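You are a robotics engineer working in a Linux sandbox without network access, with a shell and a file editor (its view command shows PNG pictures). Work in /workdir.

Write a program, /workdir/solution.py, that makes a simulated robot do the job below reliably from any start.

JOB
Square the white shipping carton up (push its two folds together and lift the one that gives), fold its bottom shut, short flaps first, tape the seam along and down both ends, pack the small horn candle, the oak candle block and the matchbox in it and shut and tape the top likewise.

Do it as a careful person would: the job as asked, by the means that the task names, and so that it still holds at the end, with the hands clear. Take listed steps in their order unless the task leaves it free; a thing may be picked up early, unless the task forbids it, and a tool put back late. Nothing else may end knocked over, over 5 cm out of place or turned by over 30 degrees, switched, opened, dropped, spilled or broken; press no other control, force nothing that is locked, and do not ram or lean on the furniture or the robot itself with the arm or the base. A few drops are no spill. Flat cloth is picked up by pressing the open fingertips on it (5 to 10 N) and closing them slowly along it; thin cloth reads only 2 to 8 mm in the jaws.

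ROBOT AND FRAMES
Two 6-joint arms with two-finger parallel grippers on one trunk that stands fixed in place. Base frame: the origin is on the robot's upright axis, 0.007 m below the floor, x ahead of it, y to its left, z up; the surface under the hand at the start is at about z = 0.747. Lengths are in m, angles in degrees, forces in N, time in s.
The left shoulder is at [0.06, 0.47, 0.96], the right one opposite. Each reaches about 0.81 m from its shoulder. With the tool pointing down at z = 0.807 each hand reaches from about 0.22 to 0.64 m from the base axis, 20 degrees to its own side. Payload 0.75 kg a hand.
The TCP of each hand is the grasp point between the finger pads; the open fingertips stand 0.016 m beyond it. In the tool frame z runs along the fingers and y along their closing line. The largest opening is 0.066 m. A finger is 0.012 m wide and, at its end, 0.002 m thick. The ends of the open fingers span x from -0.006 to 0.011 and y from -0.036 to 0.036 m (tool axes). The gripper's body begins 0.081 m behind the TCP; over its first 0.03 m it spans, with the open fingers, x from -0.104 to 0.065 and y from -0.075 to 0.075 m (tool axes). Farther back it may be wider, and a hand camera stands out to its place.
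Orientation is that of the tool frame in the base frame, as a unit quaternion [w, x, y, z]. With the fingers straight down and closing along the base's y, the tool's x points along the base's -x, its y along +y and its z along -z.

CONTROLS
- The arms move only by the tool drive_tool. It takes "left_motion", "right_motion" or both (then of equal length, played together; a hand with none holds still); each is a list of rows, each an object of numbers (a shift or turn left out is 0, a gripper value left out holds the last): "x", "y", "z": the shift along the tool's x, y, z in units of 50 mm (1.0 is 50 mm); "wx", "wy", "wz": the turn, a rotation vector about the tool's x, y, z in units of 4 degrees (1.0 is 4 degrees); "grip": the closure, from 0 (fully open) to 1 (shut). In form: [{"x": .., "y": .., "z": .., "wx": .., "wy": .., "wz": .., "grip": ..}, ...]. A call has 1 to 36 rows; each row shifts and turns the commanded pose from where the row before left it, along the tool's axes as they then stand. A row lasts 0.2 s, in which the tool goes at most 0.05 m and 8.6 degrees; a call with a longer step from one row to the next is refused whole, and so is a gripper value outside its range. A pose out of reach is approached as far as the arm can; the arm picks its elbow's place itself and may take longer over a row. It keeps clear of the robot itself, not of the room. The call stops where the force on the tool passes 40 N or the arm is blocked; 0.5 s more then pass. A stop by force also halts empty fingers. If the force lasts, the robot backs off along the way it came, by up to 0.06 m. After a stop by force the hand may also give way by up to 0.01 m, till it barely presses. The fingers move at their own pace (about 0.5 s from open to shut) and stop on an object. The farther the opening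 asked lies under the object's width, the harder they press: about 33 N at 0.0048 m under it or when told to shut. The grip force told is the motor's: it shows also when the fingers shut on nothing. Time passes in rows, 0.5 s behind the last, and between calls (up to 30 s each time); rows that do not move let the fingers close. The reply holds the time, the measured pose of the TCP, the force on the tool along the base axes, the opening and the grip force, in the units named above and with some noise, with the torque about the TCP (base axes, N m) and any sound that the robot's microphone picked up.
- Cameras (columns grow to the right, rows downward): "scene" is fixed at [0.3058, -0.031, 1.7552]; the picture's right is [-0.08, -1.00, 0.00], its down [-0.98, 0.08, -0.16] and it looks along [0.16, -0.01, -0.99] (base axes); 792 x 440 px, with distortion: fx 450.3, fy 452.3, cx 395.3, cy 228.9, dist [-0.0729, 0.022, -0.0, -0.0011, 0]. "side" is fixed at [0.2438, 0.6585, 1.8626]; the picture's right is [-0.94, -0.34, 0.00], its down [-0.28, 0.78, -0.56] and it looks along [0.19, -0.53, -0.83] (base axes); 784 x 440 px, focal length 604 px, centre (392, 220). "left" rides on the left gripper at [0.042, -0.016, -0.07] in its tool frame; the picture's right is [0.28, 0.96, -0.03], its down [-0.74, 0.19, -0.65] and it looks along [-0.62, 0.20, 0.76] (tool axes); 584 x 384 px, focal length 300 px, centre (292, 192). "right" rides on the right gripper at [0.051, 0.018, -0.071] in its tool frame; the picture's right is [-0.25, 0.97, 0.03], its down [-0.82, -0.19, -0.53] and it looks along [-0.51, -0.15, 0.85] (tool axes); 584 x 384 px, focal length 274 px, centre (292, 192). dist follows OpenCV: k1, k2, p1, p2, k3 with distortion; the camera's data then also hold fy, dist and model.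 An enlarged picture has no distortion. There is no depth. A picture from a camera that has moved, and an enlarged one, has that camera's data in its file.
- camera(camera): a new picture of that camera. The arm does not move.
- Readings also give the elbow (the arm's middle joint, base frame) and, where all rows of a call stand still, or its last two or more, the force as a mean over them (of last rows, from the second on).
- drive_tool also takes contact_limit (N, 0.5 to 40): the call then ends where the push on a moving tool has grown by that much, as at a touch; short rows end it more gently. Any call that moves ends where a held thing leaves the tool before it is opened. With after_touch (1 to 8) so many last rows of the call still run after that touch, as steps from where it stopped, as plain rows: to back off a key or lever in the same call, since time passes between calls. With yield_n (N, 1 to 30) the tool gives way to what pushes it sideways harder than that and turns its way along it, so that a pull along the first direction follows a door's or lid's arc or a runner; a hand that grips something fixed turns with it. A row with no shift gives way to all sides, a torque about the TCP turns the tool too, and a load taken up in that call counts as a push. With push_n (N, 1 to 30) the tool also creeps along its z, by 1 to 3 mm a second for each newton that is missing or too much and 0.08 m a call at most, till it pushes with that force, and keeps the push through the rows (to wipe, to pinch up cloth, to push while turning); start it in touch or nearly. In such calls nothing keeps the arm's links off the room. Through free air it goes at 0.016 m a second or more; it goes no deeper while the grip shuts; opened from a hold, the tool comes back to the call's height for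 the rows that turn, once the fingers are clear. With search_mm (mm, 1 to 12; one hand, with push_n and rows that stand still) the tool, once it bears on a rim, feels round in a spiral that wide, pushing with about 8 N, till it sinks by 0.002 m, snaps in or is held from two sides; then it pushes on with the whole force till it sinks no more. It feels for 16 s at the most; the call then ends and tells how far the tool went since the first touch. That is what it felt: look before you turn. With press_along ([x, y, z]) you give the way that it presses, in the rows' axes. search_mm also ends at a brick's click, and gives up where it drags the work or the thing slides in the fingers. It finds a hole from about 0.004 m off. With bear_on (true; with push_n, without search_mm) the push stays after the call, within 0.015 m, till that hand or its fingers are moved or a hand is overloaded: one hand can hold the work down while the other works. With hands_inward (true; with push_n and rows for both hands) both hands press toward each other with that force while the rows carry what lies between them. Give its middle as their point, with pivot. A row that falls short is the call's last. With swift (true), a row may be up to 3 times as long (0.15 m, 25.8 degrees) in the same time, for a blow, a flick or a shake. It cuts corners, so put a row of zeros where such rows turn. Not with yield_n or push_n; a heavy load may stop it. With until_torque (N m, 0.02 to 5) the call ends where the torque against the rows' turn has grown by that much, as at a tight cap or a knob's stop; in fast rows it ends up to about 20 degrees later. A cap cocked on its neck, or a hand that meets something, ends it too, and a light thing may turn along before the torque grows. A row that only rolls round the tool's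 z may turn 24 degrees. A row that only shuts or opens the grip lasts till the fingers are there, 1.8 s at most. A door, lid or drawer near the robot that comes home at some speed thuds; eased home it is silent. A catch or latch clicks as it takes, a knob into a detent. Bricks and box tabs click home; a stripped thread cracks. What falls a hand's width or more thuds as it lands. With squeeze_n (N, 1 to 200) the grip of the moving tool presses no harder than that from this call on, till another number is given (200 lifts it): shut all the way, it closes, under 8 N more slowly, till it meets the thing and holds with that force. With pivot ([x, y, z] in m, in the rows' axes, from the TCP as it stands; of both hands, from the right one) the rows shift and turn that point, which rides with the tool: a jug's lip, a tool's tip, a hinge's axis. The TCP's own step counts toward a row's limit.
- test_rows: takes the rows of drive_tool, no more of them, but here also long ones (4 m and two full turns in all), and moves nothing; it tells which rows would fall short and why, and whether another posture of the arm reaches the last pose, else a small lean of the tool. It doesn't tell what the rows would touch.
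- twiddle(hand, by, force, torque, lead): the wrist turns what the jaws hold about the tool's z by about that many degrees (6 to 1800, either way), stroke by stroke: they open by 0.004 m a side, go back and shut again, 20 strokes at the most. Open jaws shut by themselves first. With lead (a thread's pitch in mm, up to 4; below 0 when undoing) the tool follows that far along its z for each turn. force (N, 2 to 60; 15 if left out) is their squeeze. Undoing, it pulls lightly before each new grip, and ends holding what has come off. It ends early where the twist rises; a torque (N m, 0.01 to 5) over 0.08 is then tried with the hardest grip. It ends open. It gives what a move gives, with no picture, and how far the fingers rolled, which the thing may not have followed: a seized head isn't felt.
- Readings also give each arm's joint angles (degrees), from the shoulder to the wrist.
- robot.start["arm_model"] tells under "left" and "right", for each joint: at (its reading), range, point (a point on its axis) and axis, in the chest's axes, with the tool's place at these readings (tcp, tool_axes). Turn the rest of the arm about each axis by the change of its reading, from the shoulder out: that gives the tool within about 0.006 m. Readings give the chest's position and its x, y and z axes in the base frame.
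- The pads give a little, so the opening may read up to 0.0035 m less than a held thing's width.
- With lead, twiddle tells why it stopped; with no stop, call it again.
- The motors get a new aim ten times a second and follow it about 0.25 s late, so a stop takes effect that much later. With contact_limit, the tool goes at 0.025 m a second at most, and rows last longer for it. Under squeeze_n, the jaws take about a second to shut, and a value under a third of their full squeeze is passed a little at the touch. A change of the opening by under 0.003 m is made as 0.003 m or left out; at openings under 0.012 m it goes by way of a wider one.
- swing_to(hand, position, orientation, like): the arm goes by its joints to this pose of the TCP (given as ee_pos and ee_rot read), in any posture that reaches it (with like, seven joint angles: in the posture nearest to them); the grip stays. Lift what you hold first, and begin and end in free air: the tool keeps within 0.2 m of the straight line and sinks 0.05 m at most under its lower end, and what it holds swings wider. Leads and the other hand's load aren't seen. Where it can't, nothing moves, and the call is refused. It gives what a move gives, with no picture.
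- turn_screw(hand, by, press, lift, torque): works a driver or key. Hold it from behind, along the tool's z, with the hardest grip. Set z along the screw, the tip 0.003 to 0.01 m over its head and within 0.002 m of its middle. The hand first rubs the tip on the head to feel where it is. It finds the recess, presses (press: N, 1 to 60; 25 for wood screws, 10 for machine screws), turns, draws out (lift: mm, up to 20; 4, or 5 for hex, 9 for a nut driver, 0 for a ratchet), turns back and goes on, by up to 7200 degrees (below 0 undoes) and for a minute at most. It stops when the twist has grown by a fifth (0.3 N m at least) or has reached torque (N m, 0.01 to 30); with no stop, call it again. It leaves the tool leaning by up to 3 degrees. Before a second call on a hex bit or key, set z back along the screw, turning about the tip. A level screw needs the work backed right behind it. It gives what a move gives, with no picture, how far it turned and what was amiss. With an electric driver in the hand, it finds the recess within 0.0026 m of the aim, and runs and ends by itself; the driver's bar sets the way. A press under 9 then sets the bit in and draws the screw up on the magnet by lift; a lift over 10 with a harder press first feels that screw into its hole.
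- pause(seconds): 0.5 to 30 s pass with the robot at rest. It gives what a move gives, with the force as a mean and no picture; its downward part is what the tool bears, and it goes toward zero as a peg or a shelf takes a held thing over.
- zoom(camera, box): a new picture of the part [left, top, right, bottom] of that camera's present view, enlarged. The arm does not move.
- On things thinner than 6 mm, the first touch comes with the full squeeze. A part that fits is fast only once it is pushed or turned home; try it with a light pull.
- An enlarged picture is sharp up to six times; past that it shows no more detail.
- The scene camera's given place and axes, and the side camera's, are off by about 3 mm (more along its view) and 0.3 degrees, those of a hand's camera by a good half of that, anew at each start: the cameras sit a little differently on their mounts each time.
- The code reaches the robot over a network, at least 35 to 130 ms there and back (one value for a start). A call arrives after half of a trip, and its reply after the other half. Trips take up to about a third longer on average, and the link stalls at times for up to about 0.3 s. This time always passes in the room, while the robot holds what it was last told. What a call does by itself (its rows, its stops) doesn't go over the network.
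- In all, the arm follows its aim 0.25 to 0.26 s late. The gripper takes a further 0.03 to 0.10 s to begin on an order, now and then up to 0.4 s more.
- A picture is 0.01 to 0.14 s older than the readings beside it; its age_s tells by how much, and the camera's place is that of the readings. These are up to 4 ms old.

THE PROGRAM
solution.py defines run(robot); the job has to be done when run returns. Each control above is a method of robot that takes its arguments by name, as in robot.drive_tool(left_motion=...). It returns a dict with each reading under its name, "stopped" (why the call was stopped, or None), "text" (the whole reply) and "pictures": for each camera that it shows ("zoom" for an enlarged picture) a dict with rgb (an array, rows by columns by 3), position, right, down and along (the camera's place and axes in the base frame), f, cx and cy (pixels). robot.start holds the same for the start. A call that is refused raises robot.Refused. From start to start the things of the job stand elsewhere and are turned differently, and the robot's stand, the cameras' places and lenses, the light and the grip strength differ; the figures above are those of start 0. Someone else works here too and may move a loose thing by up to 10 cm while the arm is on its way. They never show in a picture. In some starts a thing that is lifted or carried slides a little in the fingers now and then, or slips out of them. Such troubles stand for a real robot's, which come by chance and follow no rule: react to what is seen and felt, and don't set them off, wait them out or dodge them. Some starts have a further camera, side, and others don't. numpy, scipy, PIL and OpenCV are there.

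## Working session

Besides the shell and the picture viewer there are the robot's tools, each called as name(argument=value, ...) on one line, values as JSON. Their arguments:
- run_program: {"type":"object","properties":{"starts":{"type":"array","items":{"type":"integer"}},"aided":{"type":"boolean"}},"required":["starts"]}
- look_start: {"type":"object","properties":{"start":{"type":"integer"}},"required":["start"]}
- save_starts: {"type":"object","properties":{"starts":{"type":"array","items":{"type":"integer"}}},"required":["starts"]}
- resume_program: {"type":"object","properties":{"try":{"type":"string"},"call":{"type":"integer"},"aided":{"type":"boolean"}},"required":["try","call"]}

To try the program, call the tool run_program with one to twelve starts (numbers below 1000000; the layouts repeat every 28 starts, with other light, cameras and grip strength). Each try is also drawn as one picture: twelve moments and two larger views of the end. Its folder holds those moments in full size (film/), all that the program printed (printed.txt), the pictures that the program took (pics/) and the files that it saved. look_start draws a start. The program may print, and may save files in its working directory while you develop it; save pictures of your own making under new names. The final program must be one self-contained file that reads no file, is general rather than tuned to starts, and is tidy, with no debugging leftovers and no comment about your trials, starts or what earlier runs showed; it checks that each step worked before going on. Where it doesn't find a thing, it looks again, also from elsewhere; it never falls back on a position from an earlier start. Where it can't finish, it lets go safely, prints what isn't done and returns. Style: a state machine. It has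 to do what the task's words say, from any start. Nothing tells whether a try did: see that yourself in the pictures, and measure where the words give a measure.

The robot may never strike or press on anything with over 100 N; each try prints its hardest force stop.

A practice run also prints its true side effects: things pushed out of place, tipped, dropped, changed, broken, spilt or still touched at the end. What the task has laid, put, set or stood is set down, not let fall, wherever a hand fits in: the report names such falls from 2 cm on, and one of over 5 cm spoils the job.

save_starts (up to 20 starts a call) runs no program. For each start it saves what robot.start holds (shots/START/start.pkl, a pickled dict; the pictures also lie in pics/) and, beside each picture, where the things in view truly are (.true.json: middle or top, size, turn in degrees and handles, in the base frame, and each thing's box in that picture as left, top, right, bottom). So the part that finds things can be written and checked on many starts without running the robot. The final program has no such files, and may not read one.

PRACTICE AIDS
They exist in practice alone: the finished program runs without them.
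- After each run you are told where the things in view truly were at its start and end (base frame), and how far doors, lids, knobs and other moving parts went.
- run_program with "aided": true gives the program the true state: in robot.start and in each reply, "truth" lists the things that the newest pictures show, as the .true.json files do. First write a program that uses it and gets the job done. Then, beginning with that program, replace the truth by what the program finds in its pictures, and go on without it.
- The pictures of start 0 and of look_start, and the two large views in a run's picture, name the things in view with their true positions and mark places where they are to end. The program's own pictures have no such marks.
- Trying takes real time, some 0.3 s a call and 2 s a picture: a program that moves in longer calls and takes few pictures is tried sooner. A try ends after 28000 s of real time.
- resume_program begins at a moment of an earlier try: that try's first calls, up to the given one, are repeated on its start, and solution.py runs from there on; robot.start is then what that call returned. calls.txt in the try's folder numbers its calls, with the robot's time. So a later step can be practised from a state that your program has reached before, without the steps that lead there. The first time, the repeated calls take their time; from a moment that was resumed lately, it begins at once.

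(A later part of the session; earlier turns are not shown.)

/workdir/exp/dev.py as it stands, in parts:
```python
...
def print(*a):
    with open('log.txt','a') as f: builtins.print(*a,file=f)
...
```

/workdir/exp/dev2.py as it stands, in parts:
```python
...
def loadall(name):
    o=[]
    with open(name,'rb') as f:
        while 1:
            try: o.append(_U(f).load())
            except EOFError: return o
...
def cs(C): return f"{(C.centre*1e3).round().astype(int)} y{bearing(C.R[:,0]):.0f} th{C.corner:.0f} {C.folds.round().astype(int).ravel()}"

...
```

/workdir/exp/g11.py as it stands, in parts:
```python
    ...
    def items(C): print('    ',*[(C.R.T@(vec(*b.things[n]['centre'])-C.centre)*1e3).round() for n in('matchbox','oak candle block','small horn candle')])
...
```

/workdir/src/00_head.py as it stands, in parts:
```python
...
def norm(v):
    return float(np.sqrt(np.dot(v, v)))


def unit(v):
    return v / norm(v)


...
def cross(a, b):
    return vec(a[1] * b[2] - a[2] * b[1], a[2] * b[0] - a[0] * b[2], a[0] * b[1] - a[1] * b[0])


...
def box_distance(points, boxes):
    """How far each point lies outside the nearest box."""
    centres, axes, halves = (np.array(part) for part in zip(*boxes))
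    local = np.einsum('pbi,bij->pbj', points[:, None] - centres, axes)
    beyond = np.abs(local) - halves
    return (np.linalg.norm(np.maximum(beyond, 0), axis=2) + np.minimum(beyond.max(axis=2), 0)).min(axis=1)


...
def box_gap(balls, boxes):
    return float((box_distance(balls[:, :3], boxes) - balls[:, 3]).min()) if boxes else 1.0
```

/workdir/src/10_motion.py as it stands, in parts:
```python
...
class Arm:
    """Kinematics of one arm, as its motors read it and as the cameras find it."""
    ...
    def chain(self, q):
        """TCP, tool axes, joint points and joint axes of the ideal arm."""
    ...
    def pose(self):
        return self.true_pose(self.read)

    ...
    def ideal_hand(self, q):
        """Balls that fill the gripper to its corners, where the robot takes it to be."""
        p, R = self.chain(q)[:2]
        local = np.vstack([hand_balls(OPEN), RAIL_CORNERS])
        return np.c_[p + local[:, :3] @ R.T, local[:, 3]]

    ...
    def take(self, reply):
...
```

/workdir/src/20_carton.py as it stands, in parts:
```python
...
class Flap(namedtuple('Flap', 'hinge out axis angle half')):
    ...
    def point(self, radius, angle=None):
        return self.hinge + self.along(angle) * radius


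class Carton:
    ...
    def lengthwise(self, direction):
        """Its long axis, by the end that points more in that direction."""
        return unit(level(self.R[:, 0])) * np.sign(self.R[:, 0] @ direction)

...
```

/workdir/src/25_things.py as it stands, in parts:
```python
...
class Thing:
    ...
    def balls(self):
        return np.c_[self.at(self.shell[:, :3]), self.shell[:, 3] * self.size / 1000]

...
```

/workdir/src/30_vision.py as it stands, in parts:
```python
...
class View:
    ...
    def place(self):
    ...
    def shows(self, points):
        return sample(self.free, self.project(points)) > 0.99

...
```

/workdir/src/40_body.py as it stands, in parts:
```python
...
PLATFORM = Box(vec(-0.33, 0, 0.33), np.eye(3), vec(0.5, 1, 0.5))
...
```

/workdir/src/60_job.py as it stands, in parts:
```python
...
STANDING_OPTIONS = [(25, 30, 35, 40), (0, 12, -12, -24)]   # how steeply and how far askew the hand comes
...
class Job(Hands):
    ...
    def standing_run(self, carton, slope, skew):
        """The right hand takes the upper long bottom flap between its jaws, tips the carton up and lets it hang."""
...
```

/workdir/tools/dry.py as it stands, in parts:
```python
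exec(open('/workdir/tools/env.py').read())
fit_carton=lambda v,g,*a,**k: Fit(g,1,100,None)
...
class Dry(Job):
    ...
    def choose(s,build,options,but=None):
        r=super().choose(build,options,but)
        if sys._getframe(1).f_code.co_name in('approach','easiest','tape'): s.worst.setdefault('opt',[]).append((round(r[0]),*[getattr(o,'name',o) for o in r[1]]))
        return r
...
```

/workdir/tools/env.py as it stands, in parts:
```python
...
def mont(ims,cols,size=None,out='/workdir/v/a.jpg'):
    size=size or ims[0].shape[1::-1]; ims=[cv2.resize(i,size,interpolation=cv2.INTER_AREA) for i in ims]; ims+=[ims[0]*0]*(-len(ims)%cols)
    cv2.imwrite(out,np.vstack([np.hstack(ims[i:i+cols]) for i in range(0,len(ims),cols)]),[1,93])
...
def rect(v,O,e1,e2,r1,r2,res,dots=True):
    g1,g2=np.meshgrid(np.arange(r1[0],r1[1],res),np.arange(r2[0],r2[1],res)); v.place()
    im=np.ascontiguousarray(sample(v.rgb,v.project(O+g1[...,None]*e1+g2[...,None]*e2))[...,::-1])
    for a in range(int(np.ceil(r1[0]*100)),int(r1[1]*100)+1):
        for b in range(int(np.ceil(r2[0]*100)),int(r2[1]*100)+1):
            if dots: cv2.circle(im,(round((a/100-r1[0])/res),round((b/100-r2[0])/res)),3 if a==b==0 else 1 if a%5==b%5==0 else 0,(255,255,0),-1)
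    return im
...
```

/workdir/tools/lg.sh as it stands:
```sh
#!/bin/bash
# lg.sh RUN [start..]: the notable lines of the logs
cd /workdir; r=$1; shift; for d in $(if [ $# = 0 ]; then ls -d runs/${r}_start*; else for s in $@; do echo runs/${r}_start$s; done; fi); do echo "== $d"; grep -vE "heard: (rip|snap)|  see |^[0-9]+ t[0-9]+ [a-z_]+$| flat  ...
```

run_program(starts=[140,141,146,147,148,149], aided=true)

```text
start 140: the program ran to its end; ended at 1232 s after 730 calls; force stops 0; side effects: none; picture: runs/058_start140/film.png
truly, at the start (base frame, m): white shipping carton middle [0.456, -0.063, 0.749], turned -90.0 degrees; small horn candle middle [0.386, 0.151, 0.762], turned 123.0 degrees; white shipping carton inside top [0.412, -0.062, 0.826], turned -90.0 degrees; oak candle block middle [0.53, 0.178, 0.765], turned -73.0 degrees; matchbox middle [0.622, 0.188, 0.758], turned 39.0 degrees; folded blue t-shirt middle [0.419, 0.345, 0.778], turned -82.0 degrees; folded blue t-shirt middle [0.428, 0.35, 0.757], turned -85.0 degrees; white shipping carton left bottom flap middle [0.371, -0.027, 0.755], turned to 0.0 degrees (shut 90.0, open 0.0); white shipping carton front bottom flap middle [0.367, -0.062, 0.749], turned to 0.0 degrees (shut 90.0, open 0.0); white shipping carton back bottom flap middle [0.367, -0.212, 0.758], turned to 0.0 degrees (shut 90.0, open 0.0); white shipping carton left wall middle [0.456, -0.027, 0.755], turned to 2.0 degrees (shut 90.0, open 0.0); white shipping carton back wall middle [0.456, -0.212, 0.758], turned to 178.0 degrees (shut 90.0, open 0.0); white shipping carton left top flap middle [0.541, -0.028, 0.755], turned to 0.0 degrees (shut 90.0, open 0.0); white shipping carton front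 top flap middle [0.545, -0.063, 0.749], turned to 0.0 degrees (shut 90.0, open 0.0); white shipping carton back top flap middle [0.545, -0.213, 0.758], turned to 0.0 degrees (shut 90.0, open 0.0); blue t-shirt middle [0.695, 0.368, 0.779], its own corners (two of the hem, then the upper outer ends) [[0.773, 0.382, 0.749], [0.703, 0.365, 0.749], [0.635, 0.46, 0.748], [0.759, 0.298, 0.748]], the middle of its top edge [0.609, 0.38, 0.752], 20% lying open
truly, at the end (base frame, m): white shipping carton middle [0.459, -0.027, 0.8], turned -41.0 degrees; small horn candle middle [0.375, -0.088, 0.769], turned 43.0 degrees; white shipping carton inside top [0.408, -0.085, 0.755], turned -41.0 degrees; oak candle block middle [0.422, -0.052, 0.771], turned -130.0 degrees; matchbox middle [0.479, -0.096, 0.765], turned -35.0 degrees; folded blue t-shirt middle [0.419, 0.345, 0.778], turned -82.0 degrees; folded blue t-shirt middle [0.428, 0.35, 0.757], turned -85.0 degrees; red tape gun middle [0.542, -0.412, 0.776], turned -37.0 degrees; white shipping carton right top flap middle [0.465, -0.136, 0.846], turned to 90.1 degrees (shut 90.0, open 0.0); white shipping carton back top flap middle [0.387, -0.118, 0.85], turned to 90.3 degrees (shut 90.0, open 0.0); white shipping carton right wall middle [0.494, -0.161, 0.8], turned to 87.7 degrees (shut 90.0, open 0.0); white shipping carton back wall middle [0.362, -0.146, 0.8], turned to 92.3 degrees (shut 90.0, open 0.0); blue t-shirt middle [0.695, 0.368, 0.779], its own corners (two of the hem, then the upper outer ends) [[0.773, 0.382, 0.749], [0.703, 0.365, 0.749], [0.635, 0.46, 0.748], [0.759, 0.298, 0.748]], the middle of its top edge [0.609, 0.38, 0.752], 20% lying open; white shipping carton front top flap middle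 [0.434, -0.056, 0.85], turned to 90.3 degrees (shut 90.0, open 0.0); white shipping carton back bottom flap middle [0.387, -0.118, 0.749], turned to 90.0 degrees (shut 90.0, open 0.0); white shipping carton left top flap middle [0.356, -0.037, 0.846], turned to 90.4 degrees (shut 90.0, open 0.0)
truly, parts that move: white shipping carton left bottom flap turns from 90 (shut) to 0 (open) degrees: 0 at the start, -1 to 149.2 on the way, 89.7 at the end; white shipping carton front bottom flap turns from 90 (shut) to 0 (open) degrees: 0 at the start, -1.4 to 90.3 on the way, 90 at the end; white shipping carton back bottom flap turns from 90 (shut) to 0 (open) degrees: 0 at the start, -7.3 to 90.4 on the way, 90 at the end; white shipping carton left wall turns from 90 (shut) to 0 (open) degrees: 2 at the start, 2 to 135 on the way, 87.7 at the end; white shipping carton back wall turns from 90 (shut) to 0 (open) degrees: 178 at the start, 45 to 178 on the way, 92.3 at the end; white shipping carton left top flap turns from 90 (shut) to 0 (open) degrees: 0 at the start, -43.8 to 148.8 on the way, 90.4 at the end; white shipping carton front top flap turns from 90 (shut) to 0 (open) degrees: 0 at the start, -41.6 to 90.3 on the way, 90.3 at the end; white shipping carton back top flap turns from 90 (shut) to 0 (open) degrees: 0 at the start, -42.4 to 90.3 on the way, 90.3 at the end
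The carton is packed, shut and taped.

start 141: the program ran to its end; ended at 1229 s after 756 calls; force stops 0; side effects: none; picture: runs/058_start141/film.png
truly, at the start (base frame, m): white shipping carton middle [0.356, -0.119, 0.741], turned -93.0 degrees; small horn candle middle [0.415, 0.104, 0.753], turned 102.0 degrees; white shipping carton inside top [0.311, -0.116, 0.818], turned -93.0 degrees; oak candle block middle [0.556, -0.028, 0.759], turned -55.0 degrees; matchbox middle [0.536, 0.094, 0.75], turned -122.0 degrees; white shipping carton back wall middle [0.347, -0.268, 0.751], turned to 178.0 degrees (shut 90.0, open 0.0); white shipping carton back top flap middle [0.435, -0.274, 0.751], turned to 0.0 degrees (shut 90.0, open 0.0); white shipping carton back bottom flap middle [0.258, -0.263, 0.751], turned to 0.0 degrees (shut 90.0, open 0.0); white shipping carton left wall middle [0.358, -0.084, 0.748], turned to 2.0 degrees (shut 90.0, open 0.0); white shipping carton left bottom flap middle [0.273, -0.079, 0.748], turned to 0.0 degrees (shut 90.0, open 0.0); white shipping carton front top flap middle [0.444, -0.124, 0.741], turned to -0.0 degrees (shut 90.0, open 0.0); white shipping carton front bottom flap middle [0.267, -0.113, 0.741], turned to -0.0 degrees (shut 90.0, open 0.0); white shipping carton left top flap middle [0.443, -0.089, 0.748], turned to 0.0 degrees (shut 90.0, open 0.0); folded blue t-shirt middle [0.434, 0.339, 0.771], turned -90.0 degrees; red tape gun middle [0.484, -0.416, 0.769], turned -16.0 degrees; folded blue t-shirt middle [0.444, 0.343, 0.75], turned -93.0 degrees
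truly, at the end (base frame, m): white shipping carton middle [0.456, -0.026, 0.792], turned -41.0 degrees; white shipping carton inside top [0.405, -0.084, 0.747], turned -41.0 degrees; oak candle block middle [0.416, -0.051, 0.764], turned -131.0 degrees; matchbox middle [0.479, -0.094, 0.757], turned 140.0 degrees; folded blue t-shirt middle [0.434, 0.339, 0.771], turned -90.0 degrees; red tape gun middle [0.488, -0.413, 0.769], turned -17.0 degrees; folded blue t-shirt middle [0.444, 0.343, 0.75], turned -93.0 degrees; white shipping carton right top flap middle [0.462, -0.136, 0.839], turned to 90.1 degrees (shut 90.0, open 0.0); white shipping carton back top flap middle [0.385, -0.117, 0.843], turned to 90.2 degrees (shut 90.0, open 0.0); white shipping carton back wall middle [0.36, -0.146, 0.792], turned to 92.6 degrees (shut 90.0, open 0.0); white shipping carton right wall middle [0.492, -0.16, 0.792], turned to 87.4 degrees (shut 90.0, open 0.0); white shipping carton front top flap middle [0.431, -0.055, 0.843], turned to 90.3 degrees (shut 90.0, open 0.0); white shipping carton back bottom flap middle [0.385, -0.117, 0.741], turned to 90.0 degrees (shut 90.0, open 0.0); blue t-shirt middle [0.711, 0.323, 0.771], its own corners (two of the hem, then the upper outer ends) [[0.79, 0.325, 0.741], [0.717, 0.319, 0.741], [0.664, 0.422, 0.741], [0.763, 0.245, 0.741]], the middle of its top edge [0.627, 0.347, 0.745], 20% lying open; white shipping carton left top flap middle [0.353, -0.036, 0.839], turned to 90.2 degrees (shut 90.0, open 0.0); white shipping carton front bottom flap middle [0.431, -0.055, 0.741], turned to 90.0 degrees (shut 90.0, open 0.0)
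truly, parts that move: white shipping carton back wall turns from 90 (shut) to 0 (open) degrees: 178 at the start, 45 to 178 on the way, 92.6 at the end; white shipping carton back top flap turns from 90 (shut) to 0 (open) degrees: 0 at the start, -42.3 to 90.3 on the way, 90.2 at the end; white shipping carton back bottom flap turns from 90 (shut) to 0 (open) degrees: 0 at the start, -7.4 to 90.3 on the way, 90 at the end; white shipping carton left wall turns from 90 (shut) to 0 (open) degrees: 2 at the start, 2 to 135 on the way, 87.4 at the end; white shipping carton left bottom flap turns from 90 (shut) to 0 (open) degrees: 0 at the start, -1 to 149 on the way, 89.7 at the end; white shipping carton front top flap turns from 90 (shut) to 0 (open) degrees: -0 at the start, -41.4 to 90.3 on the way, 90.3 at the end; white shipping carton front bottom flap turns from 90 (shut) to 0 (open) degrees: -0 at the start, -1.2 to 90.3 on the way, 90 at the end; white shipping carton left top flap turns from 90 (shut) to 0 (open) degrees: 0 at the start, -43.1 to 148.8 on the way, 90.2 at the end
The carton is packed, shut and taped.

start 146: the program ran to its end; ended at 1425 s after 872 calls; force stops 0; side effects: none; picture: runs/058_start146/film.png
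truly, at the start (base frame, m): white shipping carton middle [0.435, -0.17, 0.748], turned -80.0 degrees; small horn candle middle [0.331, 0.066, 0.76], turned 105.0 degrees; white shipping carton inside top [0.391, -0.178, 0.825], turned -80.0 degrees; oak candle block middle [0.55, 0.078, 0.764], turned -68.0 degrees; matchbox middle [0.467, 0.063, 0.757], turned 7.0 degrees; folded blue t-shirt middle [0.421, 0.252, 0.777], turned -93.0 degrees; folded blue t-shirt middle [0.431, 0.255, 0.756], turned -96.0 degrees; white shipping carton front bottom flap middle [0.348, -0.186, 0.748], turned to 0.0 degrees (shut 90.0, open 0.0); white shipping carton left bottom flap middle [0.345, -0.151, 0.754], turned to 0.0 degrees (shut 90.0, open 0.0); white shipping carton back bottom flap middle [0.374, -0.333, 0.757], turned to 0.0 degrees (shut 90.0, open 0.0); white shipping carton left wall middle [0.429, -0.136, 0.754], turned to 2.0 degrees (shut 90.0, open 0.0); white shipping carton back wall middle [0.462, -0.318, 0.757], turned to 178.0 degrees (shut 90.0, open 0.0); white shipping carton left top flap middle [0.513, -0.121, 0.754], turned to 0.0 degrees (shut 90.0, open 0.0); white shipping carton front top flap middle [0.523, -0.154, 0.748], turned to 0.0 degrees (shut 90.0, open 0.0); white shipping carton back top flap middle [0.549, -0.302, 0.757], turned to 0.0 degrees (shut 90.0, open 0.0); red tape gun middle [0.413, -0.546, 0.775], turned 55.0 degrees
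truly, at the end (base frame, m): white shipping carton middle [0.452, -0.032, 0.799], turned -40.0 degrees; small horn candle middle [0.372, -0.093, 0.772], turned 52.0 degrees; white shipping carton inside top [0.403, -0.091, 0.754], turned -40.0 degrees; oak candle block middle [0.42, -0.056, 0.77], turned -133.0 degrees; matchbox middle [0.475, -0.097, 0.765], turned -31.0 degrees; red tape gun middle [0.433, -0.525, 0.775], turned 50.0 degrees; folded blue t-shirt middle [0.421, 0.252, 0.777], turned -93.0 degrees; folded blue t-shirt middle [0.431, 0.255, 0.756], turned -96.0 degrees; white shipping carton right top flap middle [0.46, -0.141, 0.845], turned to 90.2 degrees (shut 90.0, open 0.0); white shipping carton back top flap middle [0.383, -0.124, 0.849], turned to 90.3 degrees (shut 90.0, open 0.0); white shipping carton right wall middle [0.49, -0.165, 0.799], turned to 87.5 degrees (shut 90.0, open 0.0); white shipping carton back wall middle [0.358, -0.154, 0.799], turned to 92.5 degrees (shut 90.0, open 0.0); white shipping carton front top flap middle [0.428, -0.061, 0.849], turned to 90.3 degrees (shut 90.0, open 0.0); white shipping carton back bottom flap middle [0.383, -0.124, 0.748], turned to 90.0 degrees (shut 90.0, open 0.0); white shipping carton left top flap middle [0.35, -0.044, 0.845], turned to 90.2 degrees (shut 90.0, open 0.0); blue t-shirt middle [0.696, 0.221, 0.778], its own corners (two of the hem, then the upper outer ends) [[0.775, 0.219, 0.748], [0.703, 0.217, 0.748], [0.655, 0.323, 0.747], [0.745, 0.14, 0.747]], the middle of its top edge [0.614, 0.25, 0.751], 20% lying open
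truly, parts that move: white shipping carton front bottom flap turns from 90 (shut) to 0 (open) degrees: 0 at the start, -2.1 to 90.3 on the way, 90 at the end; white shipping carton left bottom flap turns from 90 (shut) to 0 (open) degrees: 0 at the start, -3.4 to 148.6 on the way, 89.7 at the end; white shipping carton back bottom flap turns from 90 (shut) to 0 (open) degrees: 0 at the start, -6.8 to 90.3 on the way, 90 at the end; white shipping carton left wall turns from 90 (shut) to 0 (open) degrees: 2 at the start, 2 to 135 on the way, 87.5 at the end; white shipping carton back wall turns from 90 (shut) to 0 (open) degrees: 178 at the start, 45 to 178 on the way, 92.5 at the end; white shipping carton left top flap turns from 90 (shut) to 0 (open) degrees: 0 at the start, -42.9 to 148.7 on the way, 90.2 at the end; white shipping carton front top flap turns from 90 (shut) to 0 (open) degrees: 0 at the start, -38.9 to 90.4 on the way, 90.3 at the end; white shipping carton back top flap turns from 90 (shut) to 0 (open) degrees: 0 at the start, -39.3 to 90.3 on the way, 90.3 at the end
The carton is packed, shut and taped.

start 147: the program ran to its end; ended at 1180 s after 712 calls; force stops 0; side effects: none; picture: runs/058_start147/film.png
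truly, at the start (base frame, m): white shipping carton middle [0.357, -0.093, 0.741], turned -64.0 degrees; small horn candle middle [0.308, 0.14, 0.752], turned 108.0 degrees; white shipping carton inside top [0.316, -0.112, 0.817], turned -64.0 degrees; oak candle block middle [0.453, 0.166, 0.758], turned 56.0 degrees; matchbox middle [0.598, 0.111, 0.75], turned 83.0 degrees; white shipping carton left wall middle [0.341, -0.061, 0.747], turned to 2.0 degrees (shut 90.0, open 0.0); white shipping carton left bottom flap middle [0.265, -0.098, 0.747], turned to 0.0 degrees (shut 90.0, open 0.0); white shipping carton front bottom flap middle [0.277, -0.131, 0.741], turned to 0.0 degrees (shut 90.0, open 0.0); white shipping carton back wall middle [0.422, -0.227, 0.75], turned to 178.0 degrees (shut 90.0, open 0.0); white shipping carton left top flap middle [0.418, -0.024, 0.747], turned to 0.0 degrees (shut 90.0, open 0.0); white shipping carton back bottom flap middle [0.342, -0.266, 0.75], turned to 0.0 degrees (shut 90.0, open 0.0); white shipping carton front top flap middle [0.436, -0.054, 0.741], turned to 0.0 degrees (shut 90.0, open 0.0); white shipping carton back top flap middle [0.502, -0.189, 0.75], turned to 0.0 degrees (shut 90.0, open 0.0); white shipping carton right top flap middle [0.514, -0.222, 0.743], turned to -0.0 degrees (shut 90.0, open 0.0); folded blue t-shirt middle [0.388, 0.341, 0.77], turned -91.0 degrees; folded blue t-shirt middle [0.398, 0.345, 0.749], turned -94.0 degrees
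truly, at the end (base frame, m): white shipping carton middle [0.452, -0.026, 0.791], turned -40.0 degrees; small horn candle middle [0.369, -0.091, 0.763], turned 51.0 degrees; white shipping carton inside top [0.403, -0.085, 0.747], turned -40.0 degrees; oak candle block middle [0.417, -0.055, 0.763], turned 51.0 degrees; matchbox middle [0.48, -0.095, 0.757], turned 141.0 degrees; folded blue t-shirt middle [0.388, 0.341, 0.77], turned -91.0 degrees; red tape gun middle [0.418, -0.442, 0.768], turned -24.0 degrees; folded blue t-shirt middle [0.398, 0.345, 0.749], turned -94.0 degrees; white shipping carton right top flap middle [0.461, -0.135, 0.838], turned to 90.5 degrees (shut 90.0, open 0.0); white shipping carton back top flap middle [0.383, -0.118, 0.842], turned to 90.3 degrees (shut 90.0, open 0.0); white shipping carton back wall middle [0.359, -0.148, 0.791], turned to 92.6 degrees (shut 90.0, open 0.0); white shipping carton right wall middle [0.491, -0.158, 0.791], turned to 87.4 degrees (shut 90.0, open 0.0); blue t-shirt middle [0.664, 0.319, 0.771], its own corners (two of the hem, then the upper outer ends) [[0.744, 0.321, 0.74], [0.671, 0.316, 0.74], [0.619, 0.42, 0.74], [0.716, 0.241, 0.74]], the middle of its top edge [0.582, 0.346, 0.744], 20% lying open; white shipping carton front top flap middle [0.428, -0.055, 0.842], turned to 90.3 degrees (shut 90.0, open 0.0); white shipping carton back bottom flap middle [0.383, -0.118, 0.741], turned to 90.0 degrees (shut 90.0, open 0.0); white shipping carton left top flap middle [0.35, -0.038, 0.837], turned to 91.1 degrees (shut 90.0, open 0.0)
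truly, parts that move: white shipping carton left wall turns from 90 (shut) to 0 (open) degrees: 2 at the start, 2 to 135 on the way, 87.4 at the end; white shipping carton left bottom flap turns from 90 (shut) to 0 (open) degrees: 0 at the start, -0.2 to 148.9 on the way, 89.7 at the end; white shipping carton front bottom flap turns from 90 (shut) to 0 (open) degrees: 0 at the start, 0 to 90.3 on the way, 90 at the end; white shipping carton back wall turns from 90 (shut) to 0 (open) degrees: 178 at the start, 45 to 178 on the way, 92.6 at the end; white shipping carton left top flap turns from 90 (shut) to 0 (open) degrees: 0 at the start, -43.2 to 148.9 on the way, 91.1 at the end; white shipping carton back bottom flap turns from 90 (shut) to 0 (open) degrees: 0 at the start, -7.4 to 90.3 on the way, 90 at the end; white shipping carton front top flap turns from 90 (shut) to 0 (open) degrees: 0 at the start, -41.9 to 90.4 on the way, 90.3 at the end; white shipping carton back top flap turns from 90 (shut) to 0 (open) degrees: 0 at the start, -42.8 to 90.4 on the way, 90.3 at the end
The carton is packed, shut and taped.

start 148: the program ran to its end; ended at 1607 s after 922 calls; force stops 0; side effects: none; picture: runs/058_start148/film.png
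truly, at the start (base frame, m): white shipping carton middle [0.45, -0.018, 0.737], turned -100.0 degrees; small horn candle middle [0.33, 0.202, 0.748], turned 118.0 degrees; white shipping carton inside top [0.406, -0.01, 0.814], turned -100.0 degrees; oak candle block middle [0.478, 0.188, 0.753], turned -82.0 degrees; matchbox middle [0.685, 0.206, 0.746], turned 58.0 degrees; white shipping carton back bottom flap middle [0.336, -0.15, 0.746], turned to 0.0 degrees (shut 90.0, open 0.0); white shipping carton front bottom flap middle [0.363, -0.003, 0.737], turned to 0.0 degrees (shut 90.0, open 0.0); white shipping carton back wall middle [0.424, -0.166, 0.746], turned to 178.0 degrees (shut 90.0, open 0.0); white shipping carton left bottom flap middle [0.373, 0.031, 0.743], turned to 0.0 degrees (shut 90.0, open 0.0); white shipping carton left wall middle [0.456, 0.016, 0.743], turned to 2.0 degrees (shut 90.0, open 0.0); folded blue t-shirt middle [0.4, 0.404, 0.766], turned -88.0 degrees; white shipping carton back top flap middle [0.511, -0.182, 0.746], turned to 0.0 degrees (shut 90.0, open 0.0); white shipping carton front top flap middle [0.538, -0.034, 0.737], turned to 0.0 degrees (shut 90.0, open 0.0); white shipping carton left top flap middle [0.54, 0.001, 0.743], turned to 0.0 degrees (shut 90.0, open 0.0); folded blue t-shirt middle [0.41, 0.408, 0.745], turned -90.0 degrees; red tape gun middle [0.442, -0.39, 0.764], turned 54.0 degrees
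truly, at the end (base frame, m): white shipping carton middle [0.439, -0.035, 0.787], turned -36.0 degrees; small horn candle middle [0.36, -0.104, 0.76], turned 55.0 degrees; white shipping carton inside top [0.394, -0.097, 0.743], turned -36.0 degrees; oak candle block middle [0.408, -0.062, 0.758], turned -123.0 degrees; matchbox middle [0.468, -0.099, 0.753], turned -34.0 degrees; folded blue t-shirt middle [0.4, 0.404, 0.766], turned -88.0 degrees; red tape gun middle [0.45, -0.387, 0.764], turned 55.0 degrees; folded blue t-shirt middle [0.41, 0.408, 0.745], turned -90.0 degrees; white shipping carton right top flap middle [0.455, -0.142, 0.834], turned to 90.1 degrees (shut 90.0, open 0.0); white shipping carton back top flap middle [0.375, -0.13, 0.838], turned to 90.2 degrees (shut 90.0, open 0.0); white shipping carton back wall middle [0.352, -0.161, 0.787], turned to 91.6 degrees (shut 90.0, open 0.0); white shipping carton right wall middle [0.486, -0.164, 0.787], turned to 88.4 degrees (shut 90.0, open 0.0); blue t-shirt middle [0.677, 0.399, 0.767], its own corners (two of the hem, then the upper outer ends) [[0.756, 0.406, 0.737], [0.684, 0.396, 0.736], [0.626, 0.497, 0.736], [0.733, 0.324, 0.736]], the middle of its top edge [0.593, 0.42, 0.74], 20% lying open; white shipping carton front top flap middle [0.417, -0.065, 0.838], turned to 90.3 degrees (shut 90.0, open 0.0); white shipping carton back bottom flap middle [0.375, -0.13, 0.737], turned to 90.0 degrees (shut 90.0, open 0.0); white shipping carton left top flap middle [0.337, -0.054, 0.834], turned to 90.0 degrees (shut 90.0, open 0.0)
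truly, parts that move: white shipping carton back bottom flap turns from 90 (shut) to 0 (open) degrees: 0 at the start, -7.5 to 90.3 on the way, 90 at the end; white shipping carton front bottom flap turns from 90 (shut) to 0 (open) degrees: 0 at the start, -1.4 to 90.3 on the way, 90 at the end; white shipping carton back wall turns from 90 (shut) to 0 (open) degrees: 178 at the start, 45 to 178 on the way, 91.6 at the end; white shipping carton left bottom flap turns from 90 (shut) to 0 (open) degrees: 0 at the start, -1.1 to 148.1 on the way, 89.7 at the end; white shipping carton left wall turns from 90 (shut) to 0 (open) degrees: 2 at the start, 2 to 135 on the way, 88.4 at the end; white shipping carton back top flap turns from 90 (shut) to 0 (open) degrees: 0 at the start, -42.3 to 90.3 on the way, 90.2 at the end; white shipping carton front top flap turns from 90 (shut) to 0 (open) degrees: 0 at the start, -41.7 to 90.3 on the way, 90.3 at the end; white shipping carton left top flap turns from 90 (shut) to 0 (open) degrees: 0 at the start, -43.2 to 140.2 on the way, 90 at the end
The carton is packed, shut and taped.

start 149: the program ran to its end; ended at 1162 s after 704 calls; force stops 0; side effects: none; picture: runs/058_start149/film.png
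truly, at the start (base frame, m): white shipping carton middle [0.458, -0.079, 0.733], turned -102.0 degrees; small horn candle middle [0.353, 0.104, 0.745], turned 84.0 degrees; white shipping carton inside top [0.414, -0.07, 0.81], turned -102.0 degrees; oak candle block middle [0.477, 0.131, 0.751], turned -123.0 degrees; matchbox middle [0.627, 0.124, 0.743], turned 179.0 degrees; white shipping carton back bottom flap middle [0.34, -0.207, 0.743], turned to 0.0 degrees (shut 90.0, open 0.0); white shipping carton left bottom flap middle [0.382, -0.027, 0.74], turned to 0.0 degrees (shut 90.0, open 0.0); folded blue t-shirt middle [0.437, 0.318, 0.763], turned -93.0 degrees; white shipping carton right bottom flap middle [0.336, -0.242, 0.736], turned to -0.0 degrees (shut 90.0, open 0.0); white shipping carton back wall middle [0.427, -0.226, 0.743], turned to 178.0 degrees (shut 90.0, open 0.0); white shipping carton front bottom flap middle [0.371, -0.061, 0.733], turned to 0.0 degrees (shut 90.0, open 0.0); folded blue t-shirt middle [0.447, 0.321, 0.742], turned -95.0 degrees; white shipping carton left wall middle [0.465, -0.045, 0.74], turned to 2.0 degrees (shut 90.0, open 0.0); white shipping carton back top flap middle [0.514, -0.244, 0.743], turned to 0.0 degrees (shut 90.0, open 0.0); white shipping carton left top flap middle [0.548, -0.062, 0.74], turned to 0.0 degrees (shut 90.0, open 0.0); white shipping carton front top flap middle [0.544, -0.097, 0.733], turned to 0.0 degrees (shut 90.0, open 0.0)
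truly, at the end (base frame, m): white shipping carton middle [0.454, -0.03, 0.784], turned -40.0 degrees; small horn candle middle [0.373, -0.089, 0.75], turned 48.0 degrees; oak candle block middle [0.414, -0.054, 0.756], turned 136.0 degrees; matchbox middle [0.479, -0.101, 0.75], turned 147.0 degrees; folded blue t-shirt middle [0.437, 0.318, 0.763], turned -93.0 degrees; red tape gun middle [0.433, -0.457, 0.761], turned -33.0 degrees; folded blue t-shirt middle [0.447, 0.321, 0.742], turned -95.0 degrees; white shipping carton right top flap middle [0.462, -0.14, 0.831], turned to 90.4 degrees (shut 90.0, open 0.0); white shipping carton back top flap middle [0.384, -0.122, 0.835], turned to 90.3 degrees (shut 90.0, open 0.0); white shipping carton back wall middle [0.359, -0.151, 0.784], turned to 92.6 degrees (shut 90.0, open 0.0); white shipping carton right wall middle [0.492, -0.163, 0.784], turned to 87.4 degrees (shut 90.0, open 0.0); white shipping carton front top flap middle [0.429, -0.059, 0.835], turned to 90.3 degrees (shut 90.0, open 0.0); white shipping carton back bottom flap middle [0.384, -0.122, 0.733], turned to 90.0 degrees (shut 90.0, open 0.0); white shipping carton left top flap middle [0.352, -0.042, 0.831], turned to 90.3 degrees (shut 90.0, open 0.0); blue t-shirt middle [0.712, 0.288, 0.763], its own corners (two of the hem, then the upper outer ends) [[0.792, 0.287, 0.733], [0.719, 0.284, 0.733], [0.67, 0.39, 0.733], [0.762, 0.208, 0.733]], the middle of its top edge [0.631, 0.317, 0.737], 20% lying open; white shipping carton front bottom flap middle [0.429, -0.059, 0.733], turned to 90.0 degrees (shut 90.0, open 0.0)
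truly, parts that move: white shipping carton back bottom flap turns from 90 (shut) to 0 (open) degrees: 0 at the start, -7.4 to 90.3 on the way, 90 at the end; white shipping carton left bottom flap turns from 90 (shut) to 0 (open) degrees: 0 at the start, 0 to 148.6 on the way, 89.7 at the end; white shipping carton right bottom flap turns from 90 (shut) to 0 (open) degrees: -0 at the start, -0.3 to 148.7 on the way, 89.7 at the end; white shipping carton back wall turns from 90 (shut) to 0 (open) degrees: 178 at the start, 45 to 178 on the way, 92.6 at the end; white shipping carton front bottom flap turns from 90 (shut) to 0 (open) degrees: 0 at the start, 0 to 90.3 on the way, 90 at the end; white shipping carton left wall turns from 90 (shut) to 0 (open) degrees: 2 at the start, 2 to 135 on the way, 87.4 at the end; white shipping carton back top flap turns from 90 (shut) to 0 (open) degrees: 0 at the start, -41.9 to 90.3 on the way, 90.3 at the end; white shipping carton left top flap turns from 90 (shut) to 0 (open) degrees: 0 at the start, -43.4 to 147.6 on the way, 90.3 at the end
The carton is packed, shut and taped.
```

```bash
cd /workdir && W=150 tools/lg.sh 058 | grep -v "  find\| gun seen"
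```

```text
== runs/058_start140
366 t624  TAPED
488 t823   close Horn [473 554 748] -1 [-3.6 -6.1  1.5] y-1.0 k1.009
728 t1224  TAPED
730 t1232 END
0:take_stock 58:clear 81:clear 103:clear 122:clear 122:align 143:align 143:open_up 167:stand_up 192:square 216:fold_short 236:fold_long 275:tape 366:turn_over 404:flare 432:flare 481:flare 481:pack 512:pack 539:pack 567:pack 574:fold_short 593:fold_long 637:tape 728:finish 
== runs/058_start141
91 t141 TROUBLE the candle block is not in the jaws ['park', 'pick', 'check_grip']
110 t162   refind Block [580 -17 741] 50 [-0.9 -1.1  0. ] y-0.7 k1.008
390 t640  TAPED
754 t1221  TAPED
756 t1229 END
0:take_stock 58:clear 77:clear 91:recover 110:clear 133:clear 155:clear 155:align 173:align 173:open_up 197:stand_up 224:square 246:fold_short 265:fold_long 306:tape 390:turn_over 428:flare 454:flare 501:flare 501:pack 529:pack 557:pack 587:pack 594:fold_short 614:fold_long 663:tape 754:finish 
== runs/058_start146
389 t648  TAPED
403 t671 TROUBLE the flap is not in the jaws ['pinch']
538 t881   close Horn [475 554 748] -3 [-4.  -4.6  2.3] y0.4 k1.011
756 t1244   probe w 0.0248 [[17, -11, 3], [18, 8, -11]] d[ 0 -1  1] r[   0    1 -180] c0 f[0 0 0 0]
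758 t1248   probe w 0.0248 [[19, -10, 3], [20, 9, -10]] d[ 0 -1  1] r[   0    1 -180] c0 f[0 0 0 0]
760 t1250   probe w 0.0244 [[18, -9, 3], [19, 9, -11]] d[ 0 -1  1] r[   0    1 -180] c0 f[0 0 0 0]
777 t1285  NOT TAPED
815 t1332   probe w 0.0218 [[2, -1, -4], [3, 0, -3]] d[ 1 -4 -1] r[   1    1 -180] c0 f[0 0 0 0]
850 t1380   probe w 0.0231 [[7, -3, -3], [7, 7, -1]] d[ 2 -5  0] r[   1    1 -180] c0 f[0 0 0 0]
852 t1384   probe w 0.0228 [[8, -3, -3], [8, 7, -2]] d[ 2 -5  0] r[   1    1 -180] c0 f[0 0 0 0]
854 t1387   probe w 0.0228 [[8, -3, -3], [9, 7, -3]] d[ 2 -5  0] r[   1    1 -180] c0 f[0 0 0 0]
870 t1418  TAPED
872 t1424 END
0:take_stock 58:clear 82:clear 103:clear 122:clear 122:align 140:align 140:open_up 164:stand_up 191:square 215:fold_short 254:fold_long 295:tape 389:turn_over 403:recover 418:turn_over 456:flare 484:flare 532:flare 532:pack 562:pack 589:pack 611:pack 618:fold_short 637:fold_long 680:tape 784:tape 870:finish 
== runs/058_start147
361 t600  TAPED
479 t789   close Horn [470 558 741] 2 [-7.6 -0.6  2. ] y1.0 k0.988
483 t793   close Horn [470 558 741] 1 [-7.7 -0.1  1.8] y0.4 k0.980
534 t879   close Matchbox [619 536 741] 178 [ 6.3 -0.4  1.6] y0.1 k0.948
710 t1171  TAPED
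712 t1180 END
0:take_stock 58:clear 78:clear 101:clear 121:clear 121:align 143:align 143:open_up 165:stand_up 190:square 214:fold_short 233:fold_long 272:tape 361:turn_over 400:flare 427:flare 474:flare 474:pack 501:pack 525:pack 551:pack 558:fold_short 577:fold_long 621:tape 710:finish 
== runs/058_start148
118 t171   refind Matchbox [628 240 736] 57 [-1.4  2.   0.3] y0.5 k1.004
290 t484   unseen Gun
310 t528   refind Gun [ 437 -431  736] 54 [ 2.5 -2.8  1. ] y0.5 k1.000
315 t558   unseen Gun
335 t601   refind Gun [ 438 -431  736] 54 [ 2.8 -2.7  0.4] y0.5 k1.000
340 t630   unseen Gun
347 t635   unseen Gun
369 t671   probe w 0.0217 [[3, 0, -1], [4, -1, -1]] d[-2 -2  0] r[0 0 0] c-0 f[0 0 0 0]
406 t720   probe w 0.0217 [[-1, 1, 0], [1, 0, -5]] d[ 5 -6  0] r[0 0 2] c-0 f[0 0 0 0]
426 t756  TAPED
540 t940   close Horn [475 619 737] -1 [-6.7 -2.3  2.3] y0.4 k0.996
544 t944   close Horn [473 620 737] -1 [-8.7 -2.   2.3] y-0.3 k1.006
594 t1027   close Matchbox [559 726 737] 1 [-6.  -0.3  1.1] y0.2 k0.981
686 t1201   unseen Gun
706 t1240   refind Gun [ 441 -428  736] 55 [ 2.1 -2.9  0.8] y1.0 k1.000
711 t1265   unseen Gun
731 t1304   refind Gun [ 441 -429  736] 55 [ 1.9 -2.7  1.1] y0.9 k0.999
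736 t1330   unseen Gun
741 t1333   unseen Gun
817 t1461  NOT TAPED
859 t1512   probe w 0.0217 [[-2, 0, -1], [0, -2, -1]] d[ 2 -4  0] r[ -1  -1 179] c0 f[0 0 0 0]
920 t1598  TAPED
922 t1607 END
0:take_stock 58:clear 77:clear 98:clear 118:clear 138:clear 138:align 155:align 155:open_up 179:stand_up 204:square 226:fold_short 246:fold_long 285:tape 426:turn_over 465:flare 491:flare 537:flare 537:pack 562:pack 587:pack 612:pack 619:fold_short 638:fold_long 681:tape 824:tape 920:finish 
== runs/058_start149
  ! 143 the right wrist leant on something, up to 8 N
  ! 144 right hand out of reach, approached as far as the arm can: row 1 (row 1: the arm would meet the robot's body; short by 0.004 m and 0.0 degrees
  ! 146 the right wrist leant on something, up to 6 N
146 t249 TROUBLE a pose was out of reach ['descend', 'hover', 'settle', 'move', 'play', 'play']
  ! 147 the right wrist leant on something, up to 7 N
  ! 148 the right wrist leant on something, up to 7 N
  ! 149 the right wrist leant on something, up to 7 N
  ! 150 the right wrist leant on something, up to 8 N
  ! 151 right hand out of reach, approached as far as the arm can: row 4 (row 4: the arm would meet the robot's body; short by 0.012 m and 0.0 degrees
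357 t584  TAPED
480 t783   close Horn [474 558 733] 0 [-6.4 -0.4  1.8] y-0.4 k1.013
702 t1153  TAPED
704 t1162 END
0:take_stock 58:clear 76:clear 95:clear 113:clear 113:align 113:open_up 135:stand_up 146:recover 160:stand_up 185:square 208:fold_short 227:fold_long 266:tape 357:turn_over 397:flare 425:flare 471:flare 471:pack 498:pack 520:pack 542:pack 549:fold_short 568:fold_long 611:tape 702:finish 
```

```bash
cd /workdir
mkdir -p exp/bak058 && cp src/*.py exp/bak058/; cat > tools/tapes.py <<'E'
exec(open('/workdir/tools/env.py').read())
ims=[]
for r in sorted(sum((glob.glob(f'/workdir/runs/{a}*') for a in sys.argv[1:]),[])):
    if not os.path.exists(r+'/tapes.pkl'): continue
    for vs,c in loadall(r+'/tapes.pkl'):
        u=c.lengthwise(X); a=cross(Z,u); P=[]
        for O,e2,r2,n in ((c.lid+u*.114,Z,(-.075,0),u),(c.lid,-u,(-.114,.114),Z),(c.lid-u*.114,-Z,(0,.075),-u)):
            mid=O+e2*np.mean(r2); v=max(vs,key=lambda v:unit(v.place()-mid)@n*(v.shows(np.array([[O+e2*r2[0]*.9,mid,O+e2*r2[1]*.9]])).mean()**2+.01))
            P+=[rect(v,O,-a,e2,(-.05,.05),r2,.001,False),np.zeros((2,100,3),np.uint8)]
        im=np.vstack(P); cv2.putText(im,r.split('start')[1]+'BT'[c.upper],(0,200),0,.4,(255,0,0)); ims.append(im)
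mont(ims,min(len(ims),16))
E
python3 tools/tapes.py 058 && echo ok
```

```text
ok
```

View /workdir/v/a.jpg

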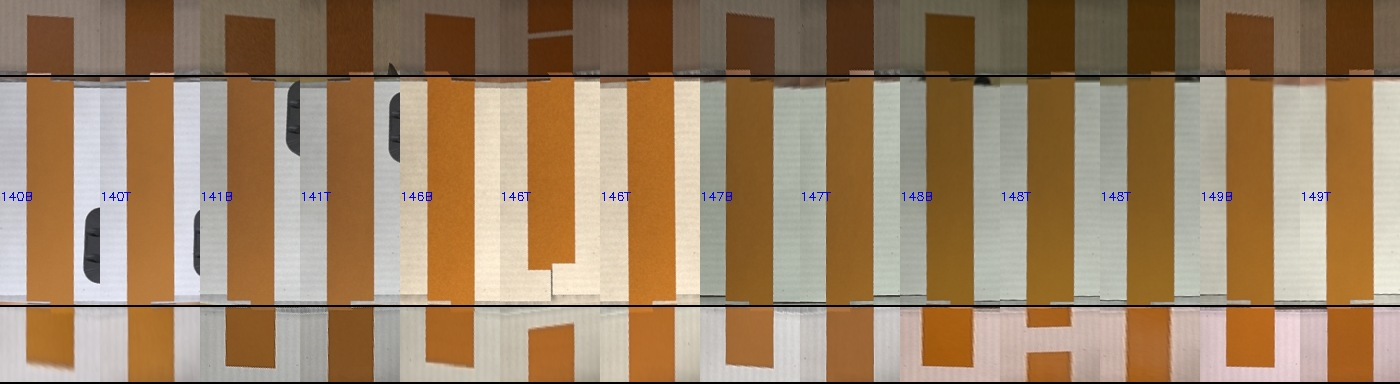

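```bash
cd /workdir && python3 tools/tapelog.py 058_start146 058_start148 058_start147 | cut -c10-420; cat > /tmp/c.py <<'E'
exec(open('/workdir/tools/env.py').read())
r0='runs/058_start149'; L=loadall(r0+'/rec.pkl'); j=loadall(glob.glob(r0+'/state_135_*')[0])[0][0]; a=j.right
print(cs(j.carton),j.table,j.choose(lambda *o:j.standing_run(j.carton,*o),STANDING_OPTIONS))
for i in (142,143,144,146,150):
    r=L[i][2]
    if 'left_ee_pos' not in r: continue
    a.take(r); B=a.balls(a.read); d=box_distance(B[:,:3],[PLATFORM])-B[:,3]; k=d.argmin(); print(i,(a.point()*1e3).round(),a.pose()[1][:,2].round(2),k,round(d[k]*1e3),(B[k]*1e3).round(),round(1e3*box_gap(a.ideal_hand(a.read),[PLATFORM])),np.degrees(a.read).round())
print(np.degrees(a.offsets).round(1),a.shift*1e3)
E
python3 /tmp/c.py; grep -h "leant" runs/0[45]*/log.txt | wc -l;  grep -l "leant" runs/*/log.txt
```

```text
146 312 23 31:138,-9/48°rr 39:35,25/0°rrr 58:-106,18/-20°rrrr 66:-137,-60/-74°r 68:-118,109/-45°S
146 698 23 28:32,29/-1°rr 47:-103,26/-20°rrrr 55:-137,-57/-67°Srw24.8 57:-117,110/-45°Sw24.8
146 801 23 18:140,-8/48°r 24:37,25/-0°rrr 41:-108,25/-20°rrrrr 49:-138,-48/-70°rSrw23.1 51:-117,110/-45°Sw22.8
148 354 33 72:136,-7/48°r 80:37,25/-0°rrr 99:-106,20/-20°rrrr 5:-140,-58/-74°rr 7:-121,113/-45°S
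148 748 33 64:138,-9/48°rr 72:35,25/-0°rrr 89:-104,24/-32°rrrr 97:-138,-45/-67°r 99:-122,112/-45°S
148 843 33 64:138,-9/48°rr 72:39,24/-0°rrr 91:-104,25/-20°rrr 99:-142,-48/-66°rr 1:-123,111/-44°S
147 291 33 10:141,-5/48°r 18:37,24/-0°rrr 33:-105,22/-26°rrrr 39:-140,-57/-75°rr 41:-117,110/-46°S
147 642 33 56:140,-8/48°rr 64:37,23/-0°rrr 83:-105,25/-20°rrrr 89:-139,-47/-66°rr 91:-119,112/-45°S
[ 444 -140  771] y-101 th29 [ 0 -1  0  0  0  0  1  0] 0.7313292802567354 (4.812429405597711, (25, 0))
142 [ 320. -115.  804.] [ 0.89 -0.18 -0.42] 56 9 [169. -80. 875.  36.] 10 [ 80.  41. 106. -77.  71.  54.]
143 [ 321. -114.  803.] [ 0.89 -0.18 -0.42] 56 9 [169. -79. 875.  36.] 9 [ 80.  41. 106. -77.  71.  54.]
144 [ 321. -114.  803.] [ 0.89 -0.18 -0.42] 56 9 [169. -79. 875.  36.] 9 [ 80.  41. 106. -77.  71.  54.]
146 [ 321. -113.  803.] [ 0.89 -0.18 -0.42] 56 9 [169. -79. 875.  36.] 9 [ 80.  41. 106. -77.  71.  54.]
150 [ 321. -113.  803.] [ 0.89 -0.18 -0.42] 56 9 [169. -79. 875.  36.] 9 [ 80.  41. 106. -77.  71.  54.]
[-0.5  0.1 -0.2  2.  -0.8  1.1] [-2.353   1.1164 -0.0865]
12
runs/048_start120/log.txt
runs/048_start121/log.txt
runs/058_start149/log.txt
```

```bash
cd /workdir && cat > /tmp/c.py <<'E'
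exec(open('/workdir/tools/env.py').read())
out={}
for r0 in sorted(glob.glob('runs/048_start12*')+glob.glob('runs/05[138]_*')):
    for i,(n,k,r) in enumerate(loadall(r0+'/rec.pkl')):
        if 'left_ee_pos' not in r or n!='drive_tool': continue
        for a in Arm('left'),Arm('right'):
            a.take(r); p,R,P,A=a.chain(a.read); w=P[3]; near=np.minimum(w,[.17,9,.83]); d=norm(w-near); lean=a.name+' ' in r['text'].partition('leant')[0][-20:] and 'leant' in r['text']
            if d<.085 or lean:
                F=np.column_stack([cross(A[4],R[:,2]),A[4],R[:,2]])
                out.setdefault((r0[5:8]+r0[-3:],a.name[0],lean,i//40),[]).append((round(d*1e3),i,((near-w)@F*1e3).round().astype(int).tolist(),round(np.degrees(a.read[5]))))
for k,v in sorted(out.items(),key=lambda kv:min(kv[1]))[:22]: print(*k[:3],*min(v))
E
python3 /tmp/c.py
```

```text
051121 l False 56 375 [56, -6, -4] -17
048121 r True 63 127 [-48, 33, 25] 54
058149 r False 63 142 [-48, 33, 24] 54
058149 r True 63 143 [-48, 33, 24] 54
048121 r False 64 126 [-48, 34, 25] 54
053120 r False 64 172 [-44, 40, 25] 41
058148 r False 64 186 [-45, 39, 25] 42
051121 r False 65 128 [-49, 34, 26] 54
048120 r True 65 137 [-44, 40, 25] 41
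058148 l False 66 436 [64, -15, -8] -13
058149 l False 68 367 [62, -25, -15] -11
053114 r False 69 168 [-54, 31, 29] 64
053117 r False 70 175 [-59, 23, 31] 66
058141 l False 70 400 [67, -17, -8] -14
053129 r False 71 157 [-54, 34, 31] 56
058141 r False 71 204 [-56, 34, 29] 62
053120 l False 71 373 [66, -22, -15] -11
058140 l False 71 376 [70, -13, -1] -11
058146 l False 71 428 [68, -20, -3] -12
058147 r False 72 172 [-57, 31, 32] 59
058146 l False 72 399 [70, -19, -1] -11
051117 r False 74 165 [-61, 26, 33] 64
```

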